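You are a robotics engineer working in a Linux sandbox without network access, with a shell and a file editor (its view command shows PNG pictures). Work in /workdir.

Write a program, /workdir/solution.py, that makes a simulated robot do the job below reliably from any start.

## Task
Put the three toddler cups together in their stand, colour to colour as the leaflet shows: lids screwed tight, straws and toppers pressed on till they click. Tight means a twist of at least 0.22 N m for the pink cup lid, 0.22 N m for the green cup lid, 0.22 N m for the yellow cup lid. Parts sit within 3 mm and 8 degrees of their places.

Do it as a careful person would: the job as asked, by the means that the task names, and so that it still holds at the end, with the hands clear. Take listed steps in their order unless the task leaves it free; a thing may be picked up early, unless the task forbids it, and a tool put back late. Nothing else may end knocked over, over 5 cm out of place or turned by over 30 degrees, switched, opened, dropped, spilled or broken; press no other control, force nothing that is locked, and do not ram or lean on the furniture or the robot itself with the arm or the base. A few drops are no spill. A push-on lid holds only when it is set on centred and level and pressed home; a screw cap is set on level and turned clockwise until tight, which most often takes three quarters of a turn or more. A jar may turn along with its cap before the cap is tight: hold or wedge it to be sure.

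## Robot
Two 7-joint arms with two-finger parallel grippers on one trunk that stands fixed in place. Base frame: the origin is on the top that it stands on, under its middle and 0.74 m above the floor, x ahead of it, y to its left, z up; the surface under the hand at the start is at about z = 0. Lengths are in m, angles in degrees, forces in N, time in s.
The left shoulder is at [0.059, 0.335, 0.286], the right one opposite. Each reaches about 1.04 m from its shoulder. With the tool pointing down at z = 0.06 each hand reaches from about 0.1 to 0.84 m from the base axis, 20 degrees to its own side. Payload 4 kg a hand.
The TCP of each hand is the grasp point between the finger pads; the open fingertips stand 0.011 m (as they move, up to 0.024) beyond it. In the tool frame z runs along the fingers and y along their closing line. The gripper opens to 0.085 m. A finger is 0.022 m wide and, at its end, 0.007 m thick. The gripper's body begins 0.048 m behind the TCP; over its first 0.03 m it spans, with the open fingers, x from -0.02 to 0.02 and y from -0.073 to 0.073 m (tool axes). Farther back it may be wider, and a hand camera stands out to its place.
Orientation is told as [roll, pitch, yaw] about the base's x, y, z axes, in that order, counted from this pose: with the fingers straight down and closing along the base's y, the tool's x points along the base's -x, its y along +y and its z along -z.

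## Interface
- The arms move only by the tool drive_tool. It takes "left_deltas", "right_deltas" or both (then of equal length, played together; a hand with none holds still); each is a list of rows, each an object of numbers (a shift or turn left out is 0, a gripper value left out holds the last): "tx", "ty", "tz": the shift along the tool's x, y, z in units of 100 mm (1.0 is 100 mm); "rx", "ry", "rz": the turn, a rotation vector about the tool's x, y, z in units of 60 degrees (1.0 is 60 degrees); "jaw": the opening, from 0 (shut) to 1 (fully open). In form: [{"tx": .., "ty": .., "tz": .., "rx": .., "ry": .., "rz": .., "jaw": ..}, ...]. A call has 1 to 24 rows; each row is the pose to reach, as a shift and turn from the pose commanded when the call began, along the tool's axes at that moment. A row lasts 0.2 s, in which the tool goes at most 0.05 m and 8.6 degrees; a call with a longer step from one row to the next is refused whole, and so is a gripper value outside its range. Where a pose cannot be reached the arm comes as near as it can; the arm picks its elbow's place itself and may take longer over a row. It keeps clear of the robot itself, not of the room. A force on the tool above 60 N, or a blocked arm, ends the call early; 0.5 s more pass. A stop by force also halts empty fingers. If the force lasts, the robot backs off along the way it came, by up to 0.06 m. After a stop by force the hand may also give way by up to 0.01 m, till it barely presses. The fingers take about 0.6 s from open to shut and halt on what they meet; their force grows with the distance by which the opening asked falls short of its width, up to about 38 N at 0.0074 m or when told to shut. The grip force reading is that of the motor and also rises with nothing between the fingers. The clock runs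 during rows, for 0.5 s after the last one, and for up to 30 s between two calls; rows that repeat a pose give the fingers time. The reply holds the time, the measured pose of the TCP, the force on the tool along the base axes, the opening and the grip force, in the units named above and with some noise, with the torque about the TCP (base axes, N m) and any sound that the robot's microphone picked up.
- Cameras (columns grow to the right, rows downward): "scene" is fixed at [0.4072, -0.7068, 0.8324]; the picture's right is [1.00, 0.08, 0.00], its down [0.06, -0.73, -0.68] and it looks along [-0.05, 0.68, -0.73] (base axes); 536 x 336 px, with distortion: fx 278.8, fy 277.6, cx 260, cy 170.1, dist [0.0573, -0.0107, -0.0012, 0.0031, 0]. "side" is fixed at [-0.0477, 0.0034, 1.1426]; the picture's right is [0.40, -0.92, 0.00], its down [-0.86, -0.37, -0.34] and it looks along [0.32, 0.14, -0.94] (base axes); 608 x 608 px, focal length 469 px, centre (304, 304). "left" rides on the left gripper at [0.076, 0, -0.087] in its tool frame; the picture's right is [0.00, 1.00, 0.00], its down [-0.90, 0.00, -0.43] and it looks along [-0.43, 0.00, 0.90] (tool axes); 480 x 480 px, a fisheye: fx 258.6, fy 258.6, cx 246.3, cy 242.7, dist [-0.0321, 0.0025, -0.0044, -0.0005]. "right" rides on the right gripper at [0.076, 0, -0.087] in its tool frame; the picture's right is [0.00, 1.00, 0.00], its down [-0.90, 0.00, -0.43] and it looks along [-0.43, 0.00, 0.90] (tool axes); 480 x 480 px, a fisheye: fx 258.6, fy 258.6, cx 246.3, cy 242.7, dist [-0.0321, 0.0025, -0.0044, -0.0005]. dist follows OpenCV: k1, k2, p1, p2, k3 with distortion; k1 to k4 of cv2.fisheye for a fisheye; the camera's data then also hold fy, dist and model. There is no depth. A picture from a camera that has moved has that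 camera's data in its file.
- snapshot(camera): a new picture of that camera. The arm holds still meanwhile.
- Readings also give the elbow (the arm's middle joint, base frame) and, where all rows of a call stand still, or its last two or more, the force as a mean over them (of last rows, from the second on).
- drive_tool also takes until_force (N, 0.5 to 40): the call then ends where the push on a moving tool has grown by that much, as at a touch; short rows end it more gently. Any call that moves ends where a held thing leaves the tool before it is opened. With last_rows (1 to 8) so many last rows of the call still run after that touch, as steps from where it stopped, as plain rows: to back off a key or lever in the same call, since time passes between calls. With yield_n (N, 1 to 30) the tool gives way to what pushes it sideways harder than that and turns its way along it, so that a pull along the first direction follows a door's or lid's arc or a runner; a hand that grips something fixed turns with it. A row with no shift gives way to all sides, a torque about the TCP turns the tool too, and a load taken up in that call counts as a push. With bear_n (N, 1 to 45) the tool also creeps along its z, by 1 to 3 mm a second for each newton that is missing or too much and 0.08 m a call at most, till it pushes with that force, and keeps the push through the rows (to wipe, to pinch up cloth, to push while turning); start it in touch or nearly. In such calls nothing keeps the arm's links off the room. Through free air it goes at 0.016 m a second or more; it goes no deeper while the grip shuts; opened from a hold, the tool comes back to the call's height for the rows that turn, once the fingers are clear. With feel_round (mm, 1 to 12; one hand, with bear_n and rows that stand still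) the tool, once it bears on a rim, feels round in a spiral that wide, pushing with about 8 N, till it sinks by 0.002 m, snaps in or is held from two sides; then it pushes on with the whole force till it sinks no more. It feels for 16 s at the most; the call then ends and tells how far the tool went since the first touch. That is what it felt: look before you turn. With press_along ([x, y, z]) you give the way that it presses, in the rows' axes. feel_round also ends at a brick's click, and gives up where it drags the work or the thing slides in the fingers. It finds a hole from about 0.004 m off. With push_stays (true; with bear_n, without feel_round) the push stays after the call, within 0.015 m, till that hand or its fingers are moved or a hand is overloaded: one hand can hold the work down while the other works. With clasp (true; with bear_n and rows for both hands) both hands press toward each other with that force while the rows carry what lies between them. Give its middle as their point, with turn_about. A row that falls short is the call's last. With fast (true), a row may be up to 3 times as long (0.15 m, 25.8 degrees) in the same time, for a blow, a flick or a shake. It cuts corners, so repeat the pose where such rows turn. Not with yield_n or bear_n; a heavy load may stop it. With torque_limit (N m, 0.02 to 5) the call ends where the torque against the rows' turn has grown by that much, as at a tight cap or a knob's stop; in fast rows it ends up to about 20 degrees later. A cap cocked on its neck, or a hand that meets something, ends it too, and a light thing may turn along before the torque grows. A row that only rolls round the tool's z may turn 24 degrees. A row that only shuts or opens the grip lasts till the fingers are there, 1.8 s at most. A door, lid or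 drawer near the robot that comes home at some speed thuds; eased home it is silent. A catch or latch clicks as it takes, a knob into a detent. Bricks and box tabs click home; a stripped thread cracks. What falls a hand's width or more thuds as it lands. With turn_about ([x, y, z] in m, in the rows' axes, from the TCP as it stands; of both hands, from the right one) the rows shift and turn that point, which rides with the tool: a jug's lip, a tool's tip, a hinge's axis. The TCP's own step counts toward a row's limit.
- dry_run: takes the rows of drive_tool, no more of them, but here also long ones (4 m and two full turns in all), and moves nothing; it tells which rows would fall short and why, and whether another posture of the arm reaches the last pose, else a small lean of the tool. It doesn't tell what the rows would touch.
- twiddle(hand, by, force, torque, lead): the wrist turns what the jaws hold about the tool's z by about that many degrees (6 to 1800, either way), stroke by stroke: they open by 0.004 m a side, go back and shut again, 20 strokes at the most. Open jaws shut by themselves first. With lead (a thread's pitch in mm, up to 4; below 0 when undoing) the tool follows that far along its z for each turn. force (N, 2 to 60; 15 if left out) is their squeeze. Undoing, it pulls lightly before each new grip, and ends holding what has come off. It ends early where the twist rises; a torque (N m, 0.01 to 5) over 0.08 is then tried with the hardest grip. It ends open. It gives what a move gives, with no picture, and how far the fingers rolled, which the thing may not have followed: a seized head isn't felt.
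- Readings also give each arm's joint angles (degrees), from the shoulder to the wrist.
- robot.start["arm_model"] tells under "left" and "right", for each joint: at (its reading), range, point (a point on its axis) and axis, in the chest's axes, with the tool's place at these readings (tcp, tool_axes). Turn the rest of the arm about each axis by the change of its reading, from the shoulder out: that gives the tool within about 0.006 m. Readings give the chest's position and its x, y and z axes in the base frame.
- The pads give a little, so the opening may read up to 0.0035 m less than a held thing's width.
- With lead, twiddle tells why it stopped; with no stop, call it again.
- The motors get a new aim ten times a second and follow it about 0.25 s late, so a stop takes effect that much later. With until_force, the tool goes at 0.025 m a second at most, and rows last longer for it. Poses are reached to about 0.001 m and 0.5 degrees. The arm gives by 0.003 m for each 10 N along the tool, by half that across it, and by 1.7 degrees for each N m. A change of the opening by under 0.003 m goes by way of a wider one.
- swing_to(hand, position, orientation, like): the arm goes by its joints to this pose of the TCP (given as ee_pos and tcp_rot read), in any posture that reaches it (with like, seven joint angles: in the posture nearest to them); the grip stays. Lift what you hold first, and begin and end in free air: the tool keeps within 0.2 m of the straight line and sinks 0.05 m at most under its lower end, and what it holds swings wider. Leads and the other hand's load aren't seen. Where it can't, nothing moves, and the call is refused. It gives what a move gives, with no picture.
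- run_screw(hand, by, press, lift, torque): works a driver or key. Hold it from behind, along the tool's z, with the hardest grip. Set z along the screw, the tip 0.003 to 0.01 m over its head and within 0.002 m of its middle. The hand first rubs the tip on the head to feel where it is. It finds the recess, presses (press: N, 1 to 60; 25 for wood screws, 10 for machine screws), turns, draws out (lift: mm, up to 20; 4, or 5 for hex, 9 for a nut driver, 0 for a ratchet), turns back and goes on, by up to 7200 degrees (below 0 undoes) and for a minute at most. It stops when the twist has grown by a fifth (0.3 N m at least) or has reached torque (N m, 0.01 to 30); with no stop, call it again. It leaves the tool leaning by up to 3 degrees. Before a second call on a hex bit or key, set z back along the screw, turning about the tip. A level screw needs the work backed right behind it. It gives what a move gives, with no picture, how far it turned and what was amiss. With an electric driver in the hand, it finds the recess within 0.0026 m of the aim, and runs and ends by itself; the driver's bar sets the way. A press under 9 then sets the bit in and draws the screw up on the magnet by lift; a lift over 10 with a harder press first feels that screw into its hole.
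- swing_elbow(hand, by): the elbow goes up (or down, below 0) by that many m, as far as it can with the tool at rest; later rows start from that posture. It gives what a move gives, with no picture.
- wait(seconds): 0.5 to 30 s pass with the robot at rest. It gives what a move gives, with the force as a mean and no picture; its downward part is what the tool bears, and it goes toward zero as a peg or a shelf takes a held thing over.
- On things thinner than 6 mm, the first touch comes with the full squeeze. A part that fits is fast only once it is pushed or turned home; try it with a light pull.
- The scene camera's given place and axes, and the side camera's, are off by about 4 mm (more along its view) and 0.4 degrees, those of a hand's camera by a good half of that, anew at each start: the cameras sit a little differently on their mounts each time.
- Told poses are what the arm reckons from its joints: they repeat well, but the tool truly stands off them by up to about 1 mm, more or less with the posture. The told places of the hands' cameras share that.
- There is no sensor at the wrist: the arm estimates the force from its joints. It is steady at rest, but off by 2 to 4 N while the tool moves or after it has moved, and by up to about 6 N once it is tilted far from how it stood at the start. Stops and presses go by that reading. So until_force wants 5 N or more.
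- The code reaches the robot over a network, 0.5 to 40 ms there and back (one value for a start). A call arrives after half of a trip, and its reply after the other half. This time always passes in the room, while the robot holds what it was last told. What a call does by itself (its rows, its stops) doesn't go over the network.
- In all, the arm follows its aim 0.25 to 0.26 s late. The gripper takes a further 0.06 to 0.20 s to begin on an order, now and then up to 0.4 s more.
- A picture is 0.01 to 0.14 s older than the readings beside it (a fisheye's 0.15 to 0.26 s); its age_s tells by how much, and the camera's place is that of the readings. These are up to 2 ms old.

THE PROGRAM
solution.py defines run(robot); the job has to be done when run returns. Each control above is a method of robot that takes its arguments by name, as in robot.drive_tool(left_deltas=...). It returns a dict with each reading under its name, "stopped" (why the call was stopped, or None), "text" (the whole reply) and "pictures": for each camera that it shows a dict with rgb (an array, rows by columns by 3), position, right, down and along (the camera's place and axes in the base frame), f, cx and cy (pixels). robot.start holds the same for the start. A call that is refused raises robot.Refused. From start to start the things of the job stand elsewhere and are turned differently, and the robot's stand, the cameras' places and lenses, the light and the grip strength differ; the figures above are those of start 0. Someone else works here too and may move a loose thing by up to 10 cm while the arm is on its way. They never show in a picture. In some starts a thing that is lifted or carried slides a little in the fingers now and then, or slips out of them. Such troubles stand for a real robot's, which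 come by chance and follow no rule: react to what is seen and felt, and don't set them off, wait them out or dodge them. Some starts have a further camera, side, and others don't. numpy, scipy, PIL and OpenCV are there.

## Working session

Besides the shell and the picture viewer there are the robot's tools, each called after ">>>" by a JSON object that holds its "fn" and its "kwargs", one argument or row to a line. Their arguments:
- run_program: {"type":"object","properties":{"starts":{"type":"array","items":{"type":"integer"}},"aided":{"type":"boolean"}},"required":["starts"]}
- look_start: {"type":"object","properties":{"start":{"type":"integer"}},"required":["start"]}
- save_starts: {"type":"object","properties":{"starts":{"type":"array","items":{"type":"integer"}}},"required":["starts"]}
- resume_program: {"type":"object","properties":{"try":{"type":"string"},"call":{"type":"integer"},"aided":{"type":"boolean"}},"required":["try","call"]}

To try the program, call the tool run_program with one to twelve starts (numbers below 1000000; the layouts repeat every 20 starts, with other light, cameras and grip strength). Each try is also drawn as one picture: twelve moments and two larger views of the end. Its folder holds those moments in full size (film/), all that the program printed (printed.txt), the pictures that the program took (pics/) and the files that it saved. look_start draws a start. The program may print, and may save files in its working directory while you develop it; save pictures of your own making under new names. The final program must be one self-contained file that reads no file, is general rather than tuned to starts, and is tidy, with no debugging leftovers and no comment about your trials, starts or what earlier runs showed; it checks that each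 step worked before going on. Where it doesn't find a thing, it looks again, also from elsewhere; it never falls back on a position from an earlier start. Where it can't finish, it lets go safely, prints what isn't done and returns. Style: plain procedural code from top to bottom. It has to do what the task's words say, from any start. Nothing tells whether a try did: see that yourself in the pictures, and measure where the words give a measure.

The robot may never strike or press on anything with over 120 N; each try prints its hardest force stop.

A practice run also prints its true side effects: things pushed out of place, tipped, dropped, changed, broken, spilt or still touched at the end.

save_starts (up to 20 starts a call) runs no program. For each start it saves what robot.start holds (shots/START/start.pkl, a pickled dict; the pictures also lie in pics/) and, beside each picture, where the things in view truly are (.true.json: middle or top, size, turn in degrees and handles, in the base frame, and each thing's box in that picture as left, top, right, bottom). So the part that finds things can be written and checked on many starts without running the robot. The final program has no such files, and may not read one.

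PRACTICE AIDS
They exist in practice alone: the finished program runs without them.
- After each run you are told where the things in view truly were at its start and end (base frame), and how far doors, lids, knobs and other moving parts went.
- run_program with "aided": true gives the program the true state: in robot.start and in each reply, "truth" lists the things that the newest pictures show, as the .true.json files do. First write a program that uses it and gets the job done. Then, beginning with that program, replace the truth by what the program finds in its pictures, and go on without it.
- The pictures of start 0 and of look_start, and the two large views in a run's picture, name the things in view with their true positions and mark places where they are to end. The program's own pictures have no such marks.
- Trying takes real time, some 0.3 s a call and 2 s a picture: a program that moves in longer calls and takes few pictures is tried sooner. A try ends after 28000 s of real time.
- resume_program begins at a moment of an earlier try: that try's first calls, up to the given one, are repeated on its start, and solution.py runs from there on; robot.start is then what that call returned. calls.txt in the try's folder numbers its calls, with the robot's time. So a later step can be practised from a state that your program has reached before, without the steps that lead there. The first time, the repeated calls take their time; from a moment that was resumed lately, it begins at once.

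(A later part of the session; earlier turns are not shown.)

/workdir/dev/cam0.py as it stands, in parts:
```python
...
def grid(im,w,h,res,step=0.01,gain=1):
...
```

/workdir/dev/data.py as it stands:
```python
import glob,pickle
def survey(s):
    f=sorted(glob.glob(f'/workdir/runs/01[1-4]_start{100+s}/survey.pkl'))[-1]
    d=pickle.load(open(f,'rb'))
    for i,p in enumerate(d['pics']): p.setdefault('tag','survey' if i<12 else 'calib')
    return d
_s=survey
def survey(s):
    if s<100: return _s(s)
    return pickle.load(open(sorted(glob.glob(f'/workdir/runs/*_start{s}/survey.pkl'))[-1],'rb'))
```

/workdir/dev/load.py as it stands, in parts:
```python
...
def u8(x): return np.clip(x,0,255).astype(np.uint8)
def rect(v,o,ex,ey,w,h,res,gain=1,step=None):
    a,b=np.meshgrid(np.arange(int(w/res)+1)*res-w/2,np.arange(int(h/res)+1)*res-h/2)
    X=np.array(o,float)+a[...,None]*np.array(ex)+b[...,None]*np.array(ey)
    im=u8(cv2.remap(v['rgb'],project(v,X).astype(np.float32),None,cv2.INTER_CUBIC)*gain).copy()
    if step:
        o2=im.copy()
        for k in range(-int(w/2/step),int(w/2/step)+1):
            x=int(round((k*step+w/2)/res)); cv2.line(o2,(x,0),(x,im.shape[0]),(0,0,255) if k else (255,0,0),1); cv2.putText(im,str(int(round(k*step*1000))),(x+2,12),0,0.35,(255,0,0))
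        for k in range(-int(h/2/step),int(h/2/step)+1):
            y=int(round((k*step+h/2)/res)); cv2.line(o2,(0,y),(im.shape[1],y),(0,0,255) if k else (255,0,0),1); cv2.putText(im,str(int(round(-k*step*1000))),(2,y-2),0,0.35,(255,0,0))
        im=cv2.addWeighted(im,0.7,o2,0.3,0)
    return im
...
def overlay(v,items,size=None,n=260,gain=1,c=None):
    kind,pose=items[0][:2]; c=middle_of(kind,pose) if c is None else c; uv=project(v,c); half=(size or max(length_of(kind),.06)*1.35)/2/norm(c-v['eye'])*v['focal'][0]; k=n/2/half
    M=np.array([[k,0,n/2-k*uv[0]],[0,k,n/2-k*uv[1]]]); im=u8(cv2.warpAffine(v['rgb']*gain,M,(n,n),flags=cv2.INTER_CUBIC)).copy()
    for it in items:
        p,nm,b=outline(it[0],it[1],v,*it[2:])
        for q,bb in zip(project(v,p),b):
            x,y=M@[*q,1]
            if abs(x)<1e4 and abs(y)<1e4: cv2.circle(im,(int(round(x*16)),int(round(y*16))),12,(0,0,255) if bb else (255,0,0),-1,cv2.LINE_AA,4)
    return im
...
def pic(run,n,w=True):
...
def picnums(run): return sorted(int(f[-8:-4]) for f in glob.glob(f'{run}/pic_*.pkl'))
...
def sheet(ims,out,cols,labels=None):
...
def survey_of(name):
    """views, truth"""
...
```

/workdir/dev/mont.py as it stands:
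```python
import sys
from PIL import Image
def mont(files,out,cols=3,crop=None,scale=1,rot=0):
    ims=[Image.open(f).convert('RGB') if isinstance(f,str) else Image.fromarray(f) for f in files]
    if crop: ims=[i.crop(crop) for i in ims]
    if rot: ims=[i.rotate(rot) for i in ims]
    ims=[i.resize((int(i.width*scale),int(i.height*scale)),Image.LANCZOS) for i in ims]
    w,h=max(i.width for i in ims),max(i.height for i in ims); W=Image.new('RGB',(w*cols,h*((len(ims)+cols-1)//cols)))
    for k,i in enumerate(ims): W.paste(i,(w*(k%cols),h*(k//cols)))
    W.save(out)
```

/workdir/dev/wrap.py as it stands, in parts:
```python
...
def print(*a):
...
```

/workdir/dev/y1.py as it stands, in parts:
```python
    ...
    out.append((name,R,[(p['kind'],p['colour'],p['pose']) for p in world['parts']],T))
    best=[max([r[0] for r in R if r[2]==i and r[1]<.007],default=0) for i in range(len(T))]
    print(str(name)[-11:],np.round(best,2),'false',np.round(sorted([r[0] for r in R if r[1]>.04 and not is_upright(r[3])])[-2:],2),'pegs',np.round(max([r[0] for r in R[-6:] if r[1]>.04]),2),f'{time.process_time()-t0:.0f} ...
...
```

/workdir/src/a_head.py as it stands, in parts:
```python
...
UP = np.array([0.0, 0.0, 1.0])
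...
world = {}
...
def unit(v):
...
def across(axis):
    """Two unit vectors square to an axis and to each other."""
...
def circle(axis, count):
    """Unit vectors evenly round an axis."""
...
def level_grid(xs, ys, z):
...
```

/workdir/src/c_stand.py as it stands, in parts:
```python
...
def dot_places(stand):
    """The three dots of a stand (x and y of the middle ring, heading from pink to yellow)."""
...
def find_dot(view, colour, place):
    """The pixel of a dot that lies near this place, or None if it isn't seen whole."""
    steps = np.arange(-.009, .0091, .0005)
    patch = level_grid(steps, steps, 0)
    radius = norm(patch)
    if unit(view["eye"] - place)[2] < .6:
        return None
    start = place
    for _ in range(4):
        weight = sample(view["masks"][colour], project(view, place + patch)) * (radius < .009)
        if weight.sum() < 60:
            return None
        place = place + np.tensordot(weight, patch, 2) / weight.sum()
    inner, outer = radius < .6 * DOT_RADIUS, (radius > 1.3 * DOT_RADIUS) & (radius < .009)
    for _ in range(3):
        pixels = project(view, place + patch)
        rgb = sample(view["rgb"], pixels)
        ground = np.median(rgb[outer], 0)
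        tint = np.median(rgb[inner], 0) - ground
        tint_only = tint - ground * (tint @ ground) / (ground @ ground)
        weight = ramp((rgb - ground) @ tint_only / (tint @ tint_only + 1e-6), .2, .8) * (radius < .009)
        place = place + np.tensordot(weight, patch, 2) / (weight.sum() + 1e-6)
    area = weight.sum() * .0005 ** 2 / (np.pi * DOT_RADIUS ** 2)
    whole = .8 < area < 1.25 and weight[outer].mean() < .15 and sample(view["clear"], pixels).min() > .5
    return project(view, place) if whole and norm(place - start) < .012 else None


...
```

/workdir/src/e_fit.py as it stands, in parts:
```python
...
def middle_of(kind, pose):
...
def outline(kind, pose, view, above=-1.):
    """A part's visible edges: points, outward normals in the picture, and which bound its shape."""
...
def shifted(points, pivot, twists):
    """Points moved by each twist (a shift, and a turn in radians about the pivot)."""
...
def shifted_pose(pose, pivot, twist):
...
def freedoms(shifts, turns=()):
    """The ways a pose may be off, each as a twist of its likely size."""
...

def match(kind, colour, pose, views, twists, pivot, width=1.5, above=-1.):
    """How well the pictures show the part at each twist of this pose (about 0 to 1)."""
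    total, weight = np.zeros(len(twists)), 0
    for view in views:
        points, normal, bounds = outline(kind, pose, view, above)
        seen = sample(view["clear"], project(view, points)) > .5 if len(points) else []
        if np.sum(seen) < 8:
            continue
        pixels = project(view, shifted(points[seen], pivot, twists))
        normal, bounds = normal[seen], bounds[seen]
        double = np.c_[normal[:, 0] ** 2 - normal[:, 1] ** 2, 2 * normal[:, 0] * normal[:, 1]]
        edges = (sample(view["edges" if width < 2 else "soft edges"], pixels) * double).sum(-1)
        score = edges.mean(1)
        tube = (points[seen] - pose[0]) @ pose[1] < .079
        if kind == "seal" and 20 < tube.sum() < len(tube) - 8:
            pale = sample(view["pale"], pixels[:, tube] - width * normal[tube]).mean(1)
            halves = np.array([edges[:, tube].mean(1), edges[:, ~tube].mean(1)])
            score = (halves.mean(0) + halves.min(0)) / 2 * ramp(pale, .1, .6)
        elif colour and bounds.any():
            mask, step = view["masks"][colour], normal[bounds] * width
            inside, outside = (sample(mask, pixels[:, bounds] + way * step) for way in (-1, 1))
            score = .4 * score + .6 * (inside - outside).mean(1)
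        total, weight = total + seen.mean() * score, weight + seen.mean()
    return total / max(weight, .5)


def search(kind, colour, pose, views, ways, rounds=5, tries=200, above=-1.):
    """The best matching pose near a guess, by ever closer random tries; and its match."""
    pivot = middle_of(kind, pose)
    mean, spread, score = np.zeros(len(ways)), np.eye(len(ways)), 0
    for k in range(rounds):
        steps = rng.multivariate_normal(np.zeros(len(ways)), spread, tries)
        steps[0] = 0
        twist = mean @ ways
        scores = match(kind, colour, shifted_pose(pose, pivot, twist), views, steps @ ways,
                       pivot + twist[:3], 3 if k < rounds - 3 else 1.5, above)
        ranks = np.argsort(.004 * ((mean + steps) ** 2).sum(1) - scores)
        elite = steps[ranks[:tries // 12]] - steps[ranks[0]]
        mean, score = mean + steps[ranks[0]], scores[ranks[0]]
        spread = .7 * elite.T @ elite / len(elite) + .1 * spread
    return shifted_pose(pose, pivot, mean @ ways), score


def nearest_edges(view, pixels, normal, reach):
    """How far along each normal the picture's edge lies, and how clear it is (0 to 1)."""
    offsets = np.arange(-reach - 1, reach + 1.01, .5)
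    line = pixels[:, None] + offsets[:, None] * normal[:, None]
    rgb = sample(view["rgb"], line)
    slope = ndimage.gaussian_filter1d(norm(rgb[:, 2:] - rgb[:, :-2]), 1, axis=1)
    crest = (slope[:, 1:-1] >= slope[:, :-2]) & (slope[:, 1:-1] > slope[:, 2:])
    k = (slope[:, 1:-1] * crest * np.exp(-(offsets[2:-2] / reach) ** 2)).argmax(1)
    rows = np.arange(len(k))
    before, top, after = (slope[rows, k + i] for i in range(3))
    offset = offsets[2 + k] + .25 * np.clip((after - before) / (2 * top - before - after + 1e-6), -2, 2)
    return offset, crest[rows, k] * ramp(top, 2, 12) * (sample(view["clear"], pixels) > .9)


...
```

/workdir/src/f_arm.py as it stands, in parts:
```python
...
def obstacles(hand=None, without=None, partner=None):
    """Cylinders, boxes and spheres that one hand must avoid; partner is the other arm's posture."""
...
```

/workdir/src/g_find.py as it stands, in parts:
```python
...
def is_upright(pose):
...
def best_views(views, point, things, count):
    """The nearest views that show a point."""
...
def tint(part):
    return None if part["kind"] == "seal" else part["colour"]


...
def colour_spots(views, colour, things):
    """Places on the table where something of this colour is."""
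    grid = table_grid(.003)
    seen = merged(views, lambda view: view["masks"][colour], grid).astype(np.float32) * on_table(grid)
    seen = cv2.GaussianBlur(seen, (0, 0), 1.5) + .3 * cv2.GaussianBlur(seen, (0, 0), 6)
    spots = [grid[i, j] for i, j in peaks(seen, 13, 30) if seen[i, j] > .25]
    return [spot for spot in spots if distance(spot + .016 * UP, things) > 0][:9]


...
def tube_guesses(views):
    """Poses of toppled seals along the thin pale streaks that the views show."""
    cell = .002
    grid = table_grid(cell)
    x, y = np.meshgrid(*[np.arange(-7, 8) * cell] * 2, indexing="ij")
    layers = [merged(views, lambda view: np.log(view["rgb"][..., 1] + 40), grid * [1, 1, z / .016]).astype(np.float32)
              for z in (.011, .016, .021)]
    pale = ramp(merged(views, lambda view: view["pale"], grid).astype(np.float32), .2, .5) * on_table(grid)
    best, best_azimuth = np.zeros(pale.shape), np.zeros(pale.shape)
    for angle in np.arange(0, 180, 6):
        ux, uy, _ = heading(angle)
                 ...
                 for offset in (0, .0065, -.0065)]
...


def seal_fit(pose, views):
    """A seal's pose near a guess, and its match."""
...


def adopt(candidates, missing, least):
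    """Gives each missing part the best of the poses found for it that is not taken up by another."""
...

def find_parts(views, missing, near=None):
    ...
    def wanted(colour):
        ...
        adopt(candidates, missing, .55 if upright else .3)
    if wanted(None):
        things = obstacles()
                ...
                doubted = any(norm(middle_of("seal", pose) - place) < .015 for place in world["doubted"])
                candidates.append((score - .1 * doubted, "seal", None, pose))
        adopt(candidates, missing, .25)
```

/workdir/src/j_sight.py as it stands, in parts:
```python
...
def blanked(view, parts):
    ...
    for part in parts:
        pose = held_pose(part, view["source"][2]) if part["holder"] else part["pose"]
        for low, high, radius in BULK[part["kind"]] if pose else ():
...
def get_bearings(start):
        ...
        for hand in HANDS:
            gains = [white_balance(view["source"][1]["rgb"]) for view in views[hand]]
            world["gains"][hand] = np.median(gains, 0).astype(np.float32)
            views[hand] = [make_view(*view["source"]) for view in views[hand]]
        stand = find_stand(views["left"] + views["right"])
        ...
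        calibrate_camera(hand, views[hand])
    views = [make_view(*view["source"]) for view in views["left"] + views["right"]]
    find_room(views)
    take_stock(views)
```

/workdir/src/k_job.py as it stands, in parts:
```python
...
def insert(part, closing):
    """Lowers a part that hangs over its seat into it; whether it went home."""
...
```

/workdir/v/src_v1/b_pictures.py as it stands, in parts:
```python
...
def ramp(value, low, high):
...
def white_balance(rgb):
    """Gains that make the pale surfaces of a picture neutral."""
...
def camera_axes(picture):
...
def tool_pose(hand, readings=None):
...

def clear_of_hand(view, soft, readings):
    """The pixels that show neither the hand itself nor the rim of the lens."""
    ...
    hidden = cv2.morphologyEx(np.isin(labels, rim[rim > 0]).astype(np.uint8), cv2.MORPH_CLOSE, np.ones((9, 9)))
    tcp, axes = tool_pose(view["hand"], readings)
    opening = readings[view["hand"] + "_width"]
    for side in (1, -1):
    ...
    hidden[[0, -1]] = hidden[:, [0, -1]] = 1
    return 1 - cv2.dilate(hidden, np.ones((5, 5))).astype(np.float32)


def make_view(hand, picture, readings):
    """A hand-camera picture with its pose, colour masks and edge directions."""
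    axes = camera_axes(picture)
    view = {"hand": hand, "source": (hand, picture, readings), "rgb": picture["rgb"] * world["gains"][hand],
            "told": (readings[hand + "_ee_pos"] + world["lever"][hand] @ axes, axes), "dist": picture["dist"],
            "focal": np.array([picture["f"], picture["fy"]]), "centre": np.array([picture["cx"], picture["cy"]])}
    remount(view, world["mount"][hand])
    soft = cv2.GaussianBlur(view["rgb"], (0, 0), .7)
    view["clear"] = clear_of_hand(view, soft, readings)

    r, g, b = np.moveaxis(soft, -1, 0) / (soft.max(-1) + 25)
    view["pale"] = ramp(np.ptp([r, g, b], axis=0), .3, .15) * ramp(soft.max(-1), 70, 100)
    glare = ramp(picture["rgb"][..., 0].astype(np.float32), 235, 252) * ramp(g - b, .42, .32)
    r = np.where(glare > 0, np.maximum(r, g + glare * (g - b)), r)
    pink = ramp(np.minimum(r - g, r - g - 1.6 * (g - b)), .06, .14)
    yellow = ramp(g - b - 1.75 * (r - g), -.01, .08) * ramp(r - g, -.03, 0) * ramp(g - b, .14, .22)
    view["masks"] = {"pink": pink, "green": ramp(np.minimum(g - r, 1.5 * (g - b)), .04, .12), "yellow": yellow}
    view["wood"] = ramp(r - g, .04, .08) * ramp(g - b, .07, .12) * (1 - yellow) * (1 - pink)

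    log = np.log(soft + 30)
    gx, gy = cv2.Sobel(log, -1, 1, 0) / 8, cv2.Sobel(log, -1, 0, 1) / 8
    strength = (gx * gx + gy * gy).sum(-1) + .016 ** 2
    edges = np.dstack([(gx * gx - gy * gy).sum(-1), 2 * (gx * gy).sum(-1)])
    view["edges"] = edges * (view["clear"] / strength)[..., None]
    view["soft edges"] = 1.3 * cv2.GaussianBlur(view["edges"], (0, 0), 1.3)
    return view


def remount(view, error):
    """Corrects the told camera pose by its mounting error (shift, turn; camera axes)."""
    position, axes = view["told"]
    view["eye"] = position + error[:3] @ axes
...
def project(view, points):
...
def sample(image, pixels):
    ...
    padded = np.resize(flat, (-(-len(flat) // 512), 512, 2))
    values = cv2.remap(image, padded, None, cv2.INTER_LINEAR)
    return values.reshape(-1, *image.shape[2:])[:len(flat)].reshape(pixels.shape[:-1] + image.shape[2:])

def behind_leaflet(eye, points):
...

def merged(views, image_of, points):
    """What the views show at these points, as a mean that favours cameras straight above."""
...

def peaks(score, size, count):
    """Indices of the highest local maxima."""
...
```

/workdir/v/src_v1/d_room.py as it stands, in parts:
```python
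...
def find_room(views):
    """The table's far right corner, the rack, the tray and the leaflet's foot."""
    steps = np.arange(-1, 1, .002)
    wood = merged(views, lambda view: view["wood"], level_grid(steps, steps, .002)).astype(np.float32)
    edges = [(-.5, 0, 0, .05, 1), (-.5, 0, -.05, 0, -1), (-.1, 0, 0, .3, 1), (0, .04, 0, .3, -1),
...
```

```bash
cd /workdir && export OMP_NUM_THREADS=1 OPENBLAS_NUM_THREADS=1 && cat > /tmp/a.py <<'E'
exec(open('dev/load.py').read())
ims=[];lab=[]
L=[(11,318),(11,324),(14,78),(14,81),(5,168),(5,171)]+[(5,n) for n in picnums('runs/018_start5') if 527<n<543]
for s,n in L:
    v=pic(f'runs/018_start{s}',n); im=u8(v['rgb']).copy()
    for q in project(v,dot_places(world['stand'])):
        if np.abs(q).max()<1000: cv2.circle(im,tuple(int(x) for x in q),14,(0,0,255),1)
    ims.append(cv2.resize(im,(400,400),interpolation=cv2.INTER_AREA)); lab.append(f'{s}:{n}')
sheet(ims,'v/a.png',3,lab)
E
python3 /tmp/a.py
```

```text
(no output)
```

View /workdir/v/a.png

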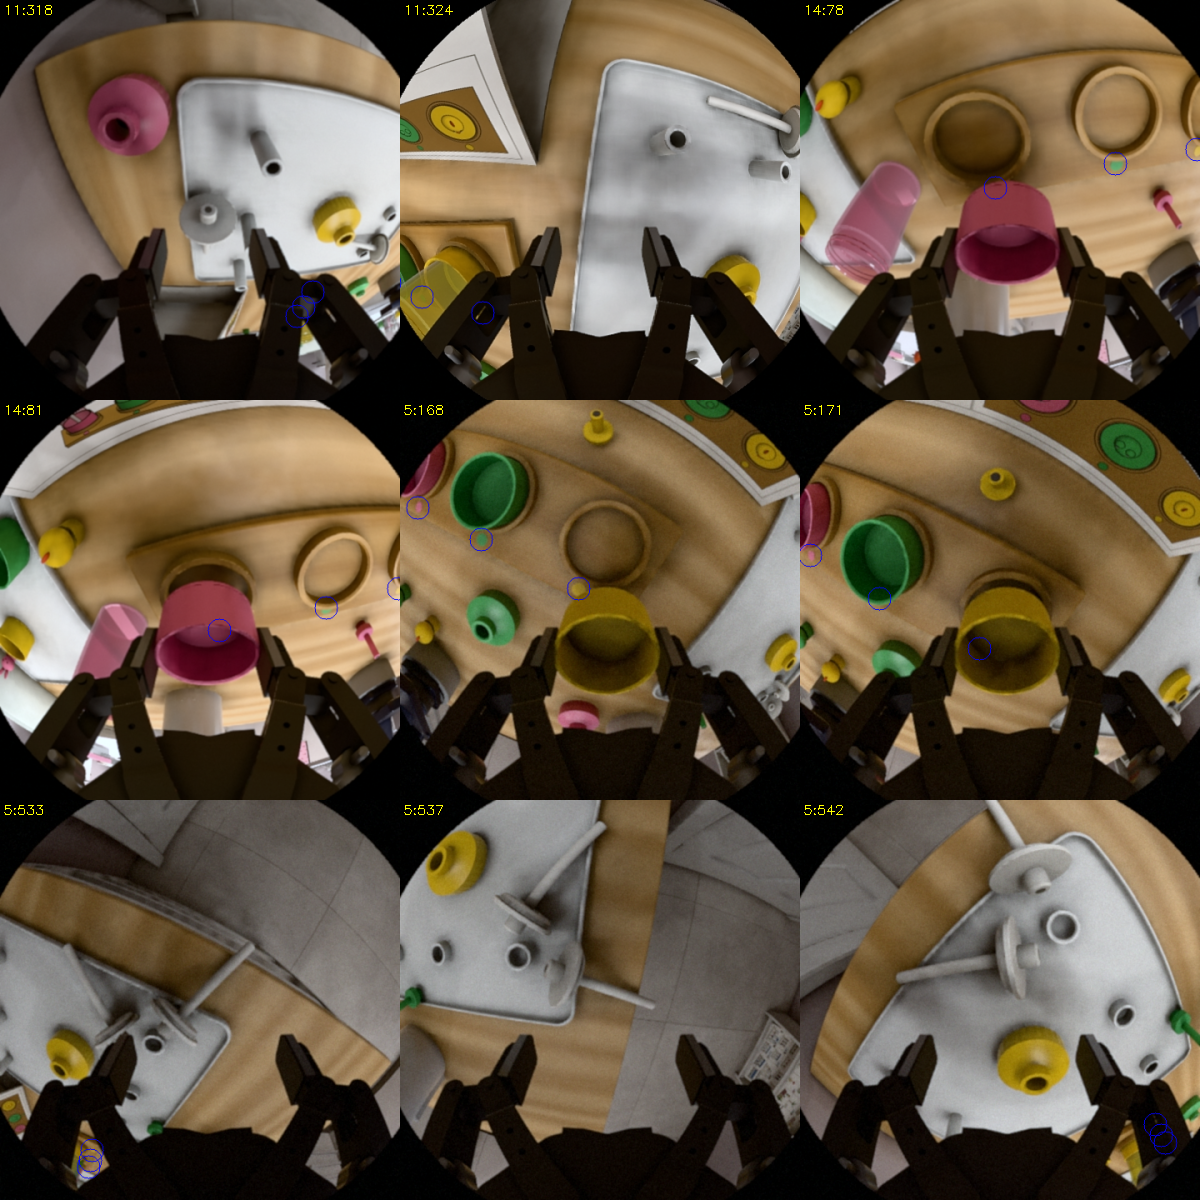

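```bash
cd /workdir && cp -r src src_v2
cat > /tmp/e.py <<'E'
import sys; sys.path.insert(0,'dev'); from sub import *
f='src/b_pictures.py'
sub(f,"    return 1 - cv2.dilate(hidden, np.ones((5, 5))).astype(np.float32)","    return packed(1 - cv2.dilate(hidden, np.ones((5, 5))))")
sub(f,'''def clear_of_hand(''','''def packed(image, kind=np.uint8):
    """An image of values about 0 to 1, stored as whole numbers to save memory."""
    return np.round(255. * image).astype(kind)


def clear_of_hand(''')
cut(f,'def make_view(','def remount(','''def make_view(hand, picture, readings):
    """A hand-camera picture with its pose, colour masks and edge directions."""
    axes, rgb = camera_axes(picture), picture["rgb"] * world["gains"][hand]
    view = {"hand": hand, "picture": picture, "readings": readings, "rgb": packed(rgb / 255, np.int16),
            "told": (readings[hand + "_ee_pos"] + world["lever"][hand] @ axes, axes), "dist": picture["dist"],
            "focal": np.array([picture["f"], picture["fy"]]), "centre": np.array([picture["cx"], picture["cy"]])}
    remount(view, world["mount"][hand])
    soft = cv2.GaussianBlur(rgb, (0, 0), .7)
    view["clear"] = clear_of_hand(view, soft)

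    r, g, b = np.moveaxis(soft, -1, 0) / (soft.max(-1) + 25)
    view["pale"] = packed(ramp(np.ptp([r, g, b], axis=0), .3, .15) * ramp(soft.max(-1), 70, 100))
    glare = ramp(picture["rgb"][..., 0].astype(np.float32), 235, 252) * ramp(g - b, .42, .32)
    r = np.where(glare > 0, np.maximum(r, g + glare * (g - b)), r)
    pink = ramp(np.minimum(r - g, r - g - 1.6 * (g - b)), .06, .14)
    yellow = ramp(g - b - 1.75 * (r - g), -.01, .08) * ramp(r - g, -.03, 0) * ramp(g - b, .14, .22)
    green = ramp(np.minimum(g - r, 1.5 * (g - b)), .04, .12)
    wood = ramp(r - g, .04, .08) * ramp(g - b, .07, .12) * (1 - yellow) * (1 - pink)
    view.update(pink=packed(pink), green=packed(green), yellow=packed(yellow), wood=packed(wood))

    log = np.log(soft + 30)
    gx, gy = cv2.Sobel(log, -1, 1, 0) / 8, cv2.Sobel(log, -1, 0, 1) / 8
    strength = (gx * gx + gy * gy).sum(-1) + .016 ** 2
    edges = np.dstack([(gx * gx - gy * gy).sum(-1), 2 * (gx * gy).sum(-1)])
    edges *= ((view["clear"] > 0) / strength)[..., None]
    view["edges"] = packed(edges, np.int16)
    view["soft edges"] = packed(1.3 * cv2.GaussianBlur(edges, (0, 0), 1.3), np.int16)
    return view


''')
sub(f,'def clear_of_hand(view, soft, readings):','def clear_of_hand(view, soft):')
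sub(f,'''    tcp, axes = tool_pose(view["hand"], readings)
    opening = readings[view["hand"] + "_width"]''','''    tcp, axes = tool_pose(view["hand"], view["readings"])
    opening = view["readings"][view["hand"] + "_width"]''')
sub(f,'''    values = cv2.remap(image, padded, None, cv2.INTER_LINEAR)
''','''    values = cv2.remap(image, padded, None, cv2.INTER_LINEAR) / np.float32(1 if image.dtype.kind == "f" else 255)
''')
cut(f,'def merged(','def peaks(','''def merged(views, image_of, grid):
    """What the views show at the points of a grid, as a mean that favours cameras straight above."""
    total, weight = np.zeros(grid.shape[:2], np.float32), np.full(grid.shape[:2], 1e-4, np.float32)
    for view in views:
        image = image_of(view)
        for rows in np.array_split(np.arange(len(grid)), 8):
            points = grid[rows]
            pixels = project(view, points)
            w = sample(view["clear"], pixels) * unit(view["eye"] - points)[..., 2] ** 6
            w *= ~behind_leaflet(view["eye"], points)
            total[rows] += w * sample(image, pixels)
            weight[rows] += w
    return total / weight


''')
f='src/c_stand.py'
sub(f,'lambda view: view["masks"][colour], grid).astype(np.float32)','lambda view: view[colour], grid)')
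sub(f,'sample(view["masks"][colour]','sample(view[colour]')
sub(f,'rgb = sample(view["rgb"], pixels)','rgb = 255 * sample(view["rgb"], pixels)')
f='src/d_room.py'
sub(f,'''    steps = np.arange(-1, 1, .002)
    wood = merged(views, lambda view: view["wood"], level_grid(steps, steps, .002)).astype(np.float32)''','''    steps = np.arange(-1, 1, .002, np.float32)
    wood = merged(views, lambda view: view["wood"], level_grid(steps, steps, .002))''')
f='src/e_fit.py'
sub(f,'rgb = sample(view["rgb"], line)','rgb = 255 * sample(view["rgb"], line)')
cut(f,'def match(','def search(','''def edge_match(view, pixels, normal, image="edges"):
    """How clearly the picture has an edge across the normal at each pixel (-1 to 1)."""
    double = np.c_[normal[:, 0] ** 2 - normal[:, 1] ** 2, 2 * normal[:, 0] * normal[:, 1]]
    return (sample(view[image], pixels) * double).sum(-1)


def match(kind, colour, pose, views, twists, pivot, width=1.5, above=-1.):
    """How well the pictures show the part at each twist of this pose (about 0 to 1)."""
    total, weight = np.zeros(len(twists)), 0
    for view in views:
        points, normal, bounds = outline(kind, pose, view, above)
        seen = sample(view["clear"], project(view, points)) > .5 if len(points) else []
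        if np.sum(seen) < 8:
            continue
        pixels = project(view, shifted(points[seen], pivot, twists))
        normal, bounds = normal[seen], bounds[seen]
        edges = edge_match(view, pixels, normal, "edges" if width < 2 else "soft edges")
        score = edges.mean(1)
        if kind == "seal":   # both its tube and its head have to be there, and to be pale
            tube = (points[seen] - pose[0]) @ pose[1] < .079
            if 20 < tube.sum() < len(tube) - 8:
                halves = np.array([edges[:, tube].mean(1), edges[:, ~tube].mean(1)])
                score = (halves.mean(0) + halves.min(0)) / 2
            for half, low, high in ((tube, .3, .8), (~tube, .2, .62)) if colour else ():
                if half.sum() > 8:
                    inside = pixels[:, half] - width * normal[half]
                    score = score * ramp(sample(view[colour], inside).mean(1), low, high)
        elif colour and bounds.any():
            step = normal[bounds] * width
            inside, outside = (sample(view[colour], pixels[:, bounds] + way * step) for way in (-1, 1))
            score = .4 * score + .6 * (inside - outside).mean(1)
        total, weight = total + seen.mean() * score, weight + seen.mean()
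    return total / max(weight, .5)


def evidence(kind, pose, rival, view):
    """By how much each edge point speaks for a pose, of those that a rival pose puts elsewhere."""
    points, normal, _ = outline(kind, pose, view)
    middle = middle_of(kind, pose)
    twists = np.outer([0, 1], np.r_[middle_of(kind, rival) - middle, np.cross(pose[1], rival[1])])
    pixels = project(view, shifted(points, middle, twists))
    apart = (np.abs(((pixels[1] - pixels[0]) * normal).sum(-1)) > 2.5) & (sample(view["clear"], pixels) > .5).all(0)
    return np.subtract(*edge_match(view, pixels, normal))[apart]


''')
f='src/g_find.py'
sub(f,'return None if part["kind"] == "seal" else part["colour"]','return "pale" if part["kind"] == "seal" else part["colour"]')
sub(f,'lambda view: view["masks"][colour], grid).astype(np.float32) *','lambda view: view[colour], grid) *')
sub(f,'''    layers = [merged(views, lambda view: np.log(view["rgb"][..., 1] + 40), grid * [1, 1, z / .016]).astype(np.float32)
''','''    layers = [merged(views, lambda view: np.log(view["rgb"][..., 1] + np.float32(40)), grid * [1, 1, z / .016])
''')
sub(f,'grid).astype(np.float32), .2, .5)','grid), .2, .5)')
cut(f,'def seal_fit(','def adopt(','''def hidden_up_to(kind, pose):
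    """The height up to which a loose part is hidden: a seal stands upright only in a peg."""
    return .04 if kind == "seal" and pose[1][2] > .9 else -1.


def seal_fit(pose, views):
    """A seal's pose near a guess, and its match."""
    ways, above = freedoms(np.diag([.003, .003, .001]), np.diag([2, 2, 0])[:2]), hidden_up_to("seal", pose)
    if not is_upright(pose):
        side = across(pose[1])[0]
        slides = np.array([[*(ahead * unit(pose[1] * [1, 1, 0]) + aside * side + up * UP), 0, 0, yaw]
                           for ahead in np.arange(-.034, .035, .002) for aside in (-.004, 0, .004)
                           for up in (0, .004) for yaw in (-.06, 0, .06)])
        middle = middle_of("seal", pose)
        pose = shifted_pose(pose, middle, slides[match("seal", "pale", pose, views[:2], slides, middle, 3).argmax()])
        ways = freedoms([.003 * pose[1], .002 * side, .003 * UP], [3 * UP, 4 * side])
    pose, score = search("seal", "pale", pose, views[:3], ways, 4, 120, above)
    return search("seal", "pale", pose, views, .4 * ways, 3, 120, above) if score > .13 else (pose, score)


''')
sub(f,'if wanted(None):','if wanted("pale"):')
sub(f,'"seal", None, pose))','"seal", "pale", pose))')
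f='src/j_sight.py'
sub(f,'view["source"][2]','view["readings"]')
sub(f,'white_balance(view["source"][1]["rgb"])','white_balance(view["picture"]["rgb"])')
sub(f,'views[hand] = [make_view(*view["source"]) for view in views[hand]]','views[hand] = [make_view(hand, view["picture"], view["readings"]) for view in views[hand]]')
sub(f,'''    views = [make_view(*view["source"]) for view in views["left"] + views["right"]]
''','''    views = views["left"] + views["right"]
    for view in views:
        remount(view, world["mount"][view["hand"]])
''')
f='dev/load.py'
s=open(f).read().replace("cv2.remap(v['rgb'],","cv2.remap(v['rgb'].astype(np.float32),").replace("v['rgb']*gain","v['rgb'].astype(np.float32)*gain"); open(f,'w').write(s)
E
python3 /tmp/e.py && grep -n '"masks"\|"source"' src/*.py dev/fake.py dev/wrap.py; export OMP_NUM_THREADS=1 OPENBLAS_NUM_THREADS=1; sed -i 's/r\[1\]<.007/r[1]<.009/' dev/y1.py; (python3 dev/y1.py 0 > /tmp/0.txt 2>&1 & python3 dev/y1.py 1 > /tmp/1.txt 2>&1; wait); cat /tmp/0.txt /tmp/1.txt
```

```text
0 [0.59 0.45 0.69] false [0.25 0.3 ] pegs 0.16 14s
2 [0.41 0.47 0.6 ] false [0.17 0.19] pegs 0.14 12s
4 [0.61 0.49 0.49] false [0.2  0.26] pegs 0.16 12s
6 [0.47 0.56 0.5 ] false [0.18 0.18] pegs 0.1 13s
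8 [0.55 0.38 0.44] false [0.18 0.22] pegs 0.12 12s
10 [0.52 0.46 0.5 ] false [0.16 0.19] pegs 0.12 13s
12 [0.55 0.53 0.34] false [0.16 0.19] pegs 0.14 12s
14 [0.26 0.64 0.34] false [0.24 0.25] pegs 0.11 12s
16 [0.43 0.68 0.61] false [0.17 0.21] pegs 0.12 15s
18 [0.57 0.55 0.54] false [0.13 0.13] pegs 0.13 11s
/016_start0 [0.58 0.46 0.68] false [0.19 0.21] pegs 0.16 12s
/016_start4 [0.6  0.51 0.51] false [0.22 0.23] pegs 0.15 14s
/018_start3 [0.6  0.44 0.49] false [0.15 0.22] pegs 0.12 10s
/018_start8 [0.51 0.42 0.4 ] false [0.24 0.25] pegs 0.11 13s
018_start11 [0.57 0.5  0.5 ] false [0.14 0.18] pegs 0.11 13s
018_start14 [0.33 0.65 0.47] false [0.16 0.17] pegs 0.11 10s
1 [0.54 0.52 0.56] false [0.18 0.19] pegs 0.13 11s
3 [0.63 0.39 0.48] false [0.15 0.15] pegs 0.12 11s
5 [0.52 0.45 0.62] false [0.24 0.24] pegs 0.17 14s
7 [0.68 0.42 0.47] false [0.18 0.29] pegs 0.09 14s
9 [0.   0.49 0.59] false [0.16 0.18] pegs 0.13 12s
11 [0.55 0.48 0.5 ] false [0.19 0.27] pegs 0.11 12s
13 [0.48 0.63 0.5 ] false [0.15 0.16] pegs 0.14 12s
15 [0.43 0.44 0.51] false [0.2  0.25] pegs 0.15 12s
17 [0.46 0.54 0.39] false [0.16 0.18] pegs 0.13 12s
19 [0.32 0.67 0.53] false [0.16 0.19] pegs 0.16 14s
/016_start2 [0.39 0.48 0.59] false [0.17 0.17] pegs 0.15 16s
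/016_start7 [0.7  0.44 0.5 ] false [0.21 0.21] pegs 0.13 10s
/018_start5 [0.6  0.45 0.6 ] false [0.22 0.22] pegs 0.14 10s
018_start10 [0.59 0.46 0.49] false [0.22 0.26] pegs 0.12 11s
018_start12 [0.56 0.56 0.43] false [0.18 0.19] pegs 0.14 12s
018_start17 [0.52 0.58 0.45] false [0.16 0.17] pegs 0.12 11s
```

```bash
cd /workdir && export OMP_NUM_THREADS=1 OPENBLAS_NUM_THREADS=1 && cat > dev/y2.py <<'E'
exec(open('dev/load.py').read())
C={c[0]:c for k in (0,1) for c in pickle.load(open(f'v/cand{k}.pkl','rb'))}
ims=[];lab=[]
for name in (9,12,19,2,'runs/018_start14',15):
    V,T=survey_of(name); _,R,P,T=C[name]; things=obstacles()
    for i,t in enumerate(T):
        r=max([r for r in R if r[2]==i and r[1]<.009],key=lambda r:r[0],default=None)
        if r is None or r[0]<.435:
            print(name,[(round(r[0],2),round(r[1]*1000),r[4]) for r in R if r[2]==i and r[1]<.04])
            r=r or min([r for r in R if r[2]==i],key=lambda r:r[1])
            for v in best_views(V,np.array(t['centre']),things,3): ims.append(overlay(v,[('seal',r[3])],.15,200,c=np.array(t['centre']))); lab.append(f'{str(name)[-6:]} T {r[0]:.2f} d{r[1]*1000:.0f}')
sheet(ims,'v/a.png',6,lab)
E
python3 dev/y2.py
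```

```text
9 [(np.float64(0.55), 11, 30), (np.float64(0.22), 33, 31), (np.float64(0.55), 10, 38), (np.float64(0.19), 32, 39)]
12 [(np.float64(0.33), 3, 2), (np.float64(0.01), 16, 3), (np.float64(0.34), 3, 4), (np.float64(0.02), 6, 5), (np.float64(0.07), 6, 6), (np.float64(0.22), 20, 7), (np.float64(0.07), 13, 45)]
19 [(np.float64(0.32), 6, 2), (np.float64(0.16), 10, 3), (np.float64(0.16), 13, 4), (np.float64(0.24), 4, 5), (np.float64(0.1), 29, 39), (np.float64(0.05), 26, 47), (np.float64(0.02), 38, 54)]
2 [(np.float64(0.41), 3, 4), (np.float64(0.0), 7, 5)]
runs/018_start14 [(np.float64(0.33), 1, 8), (np.float64(0.09), 17, 9)]
15 [(np.float64(0.43), 4, 16), (np.float64(0.0), 9, 17), (np.float64(0.0), 17, 18), (np.float64(0.38), 3, 19)]
```

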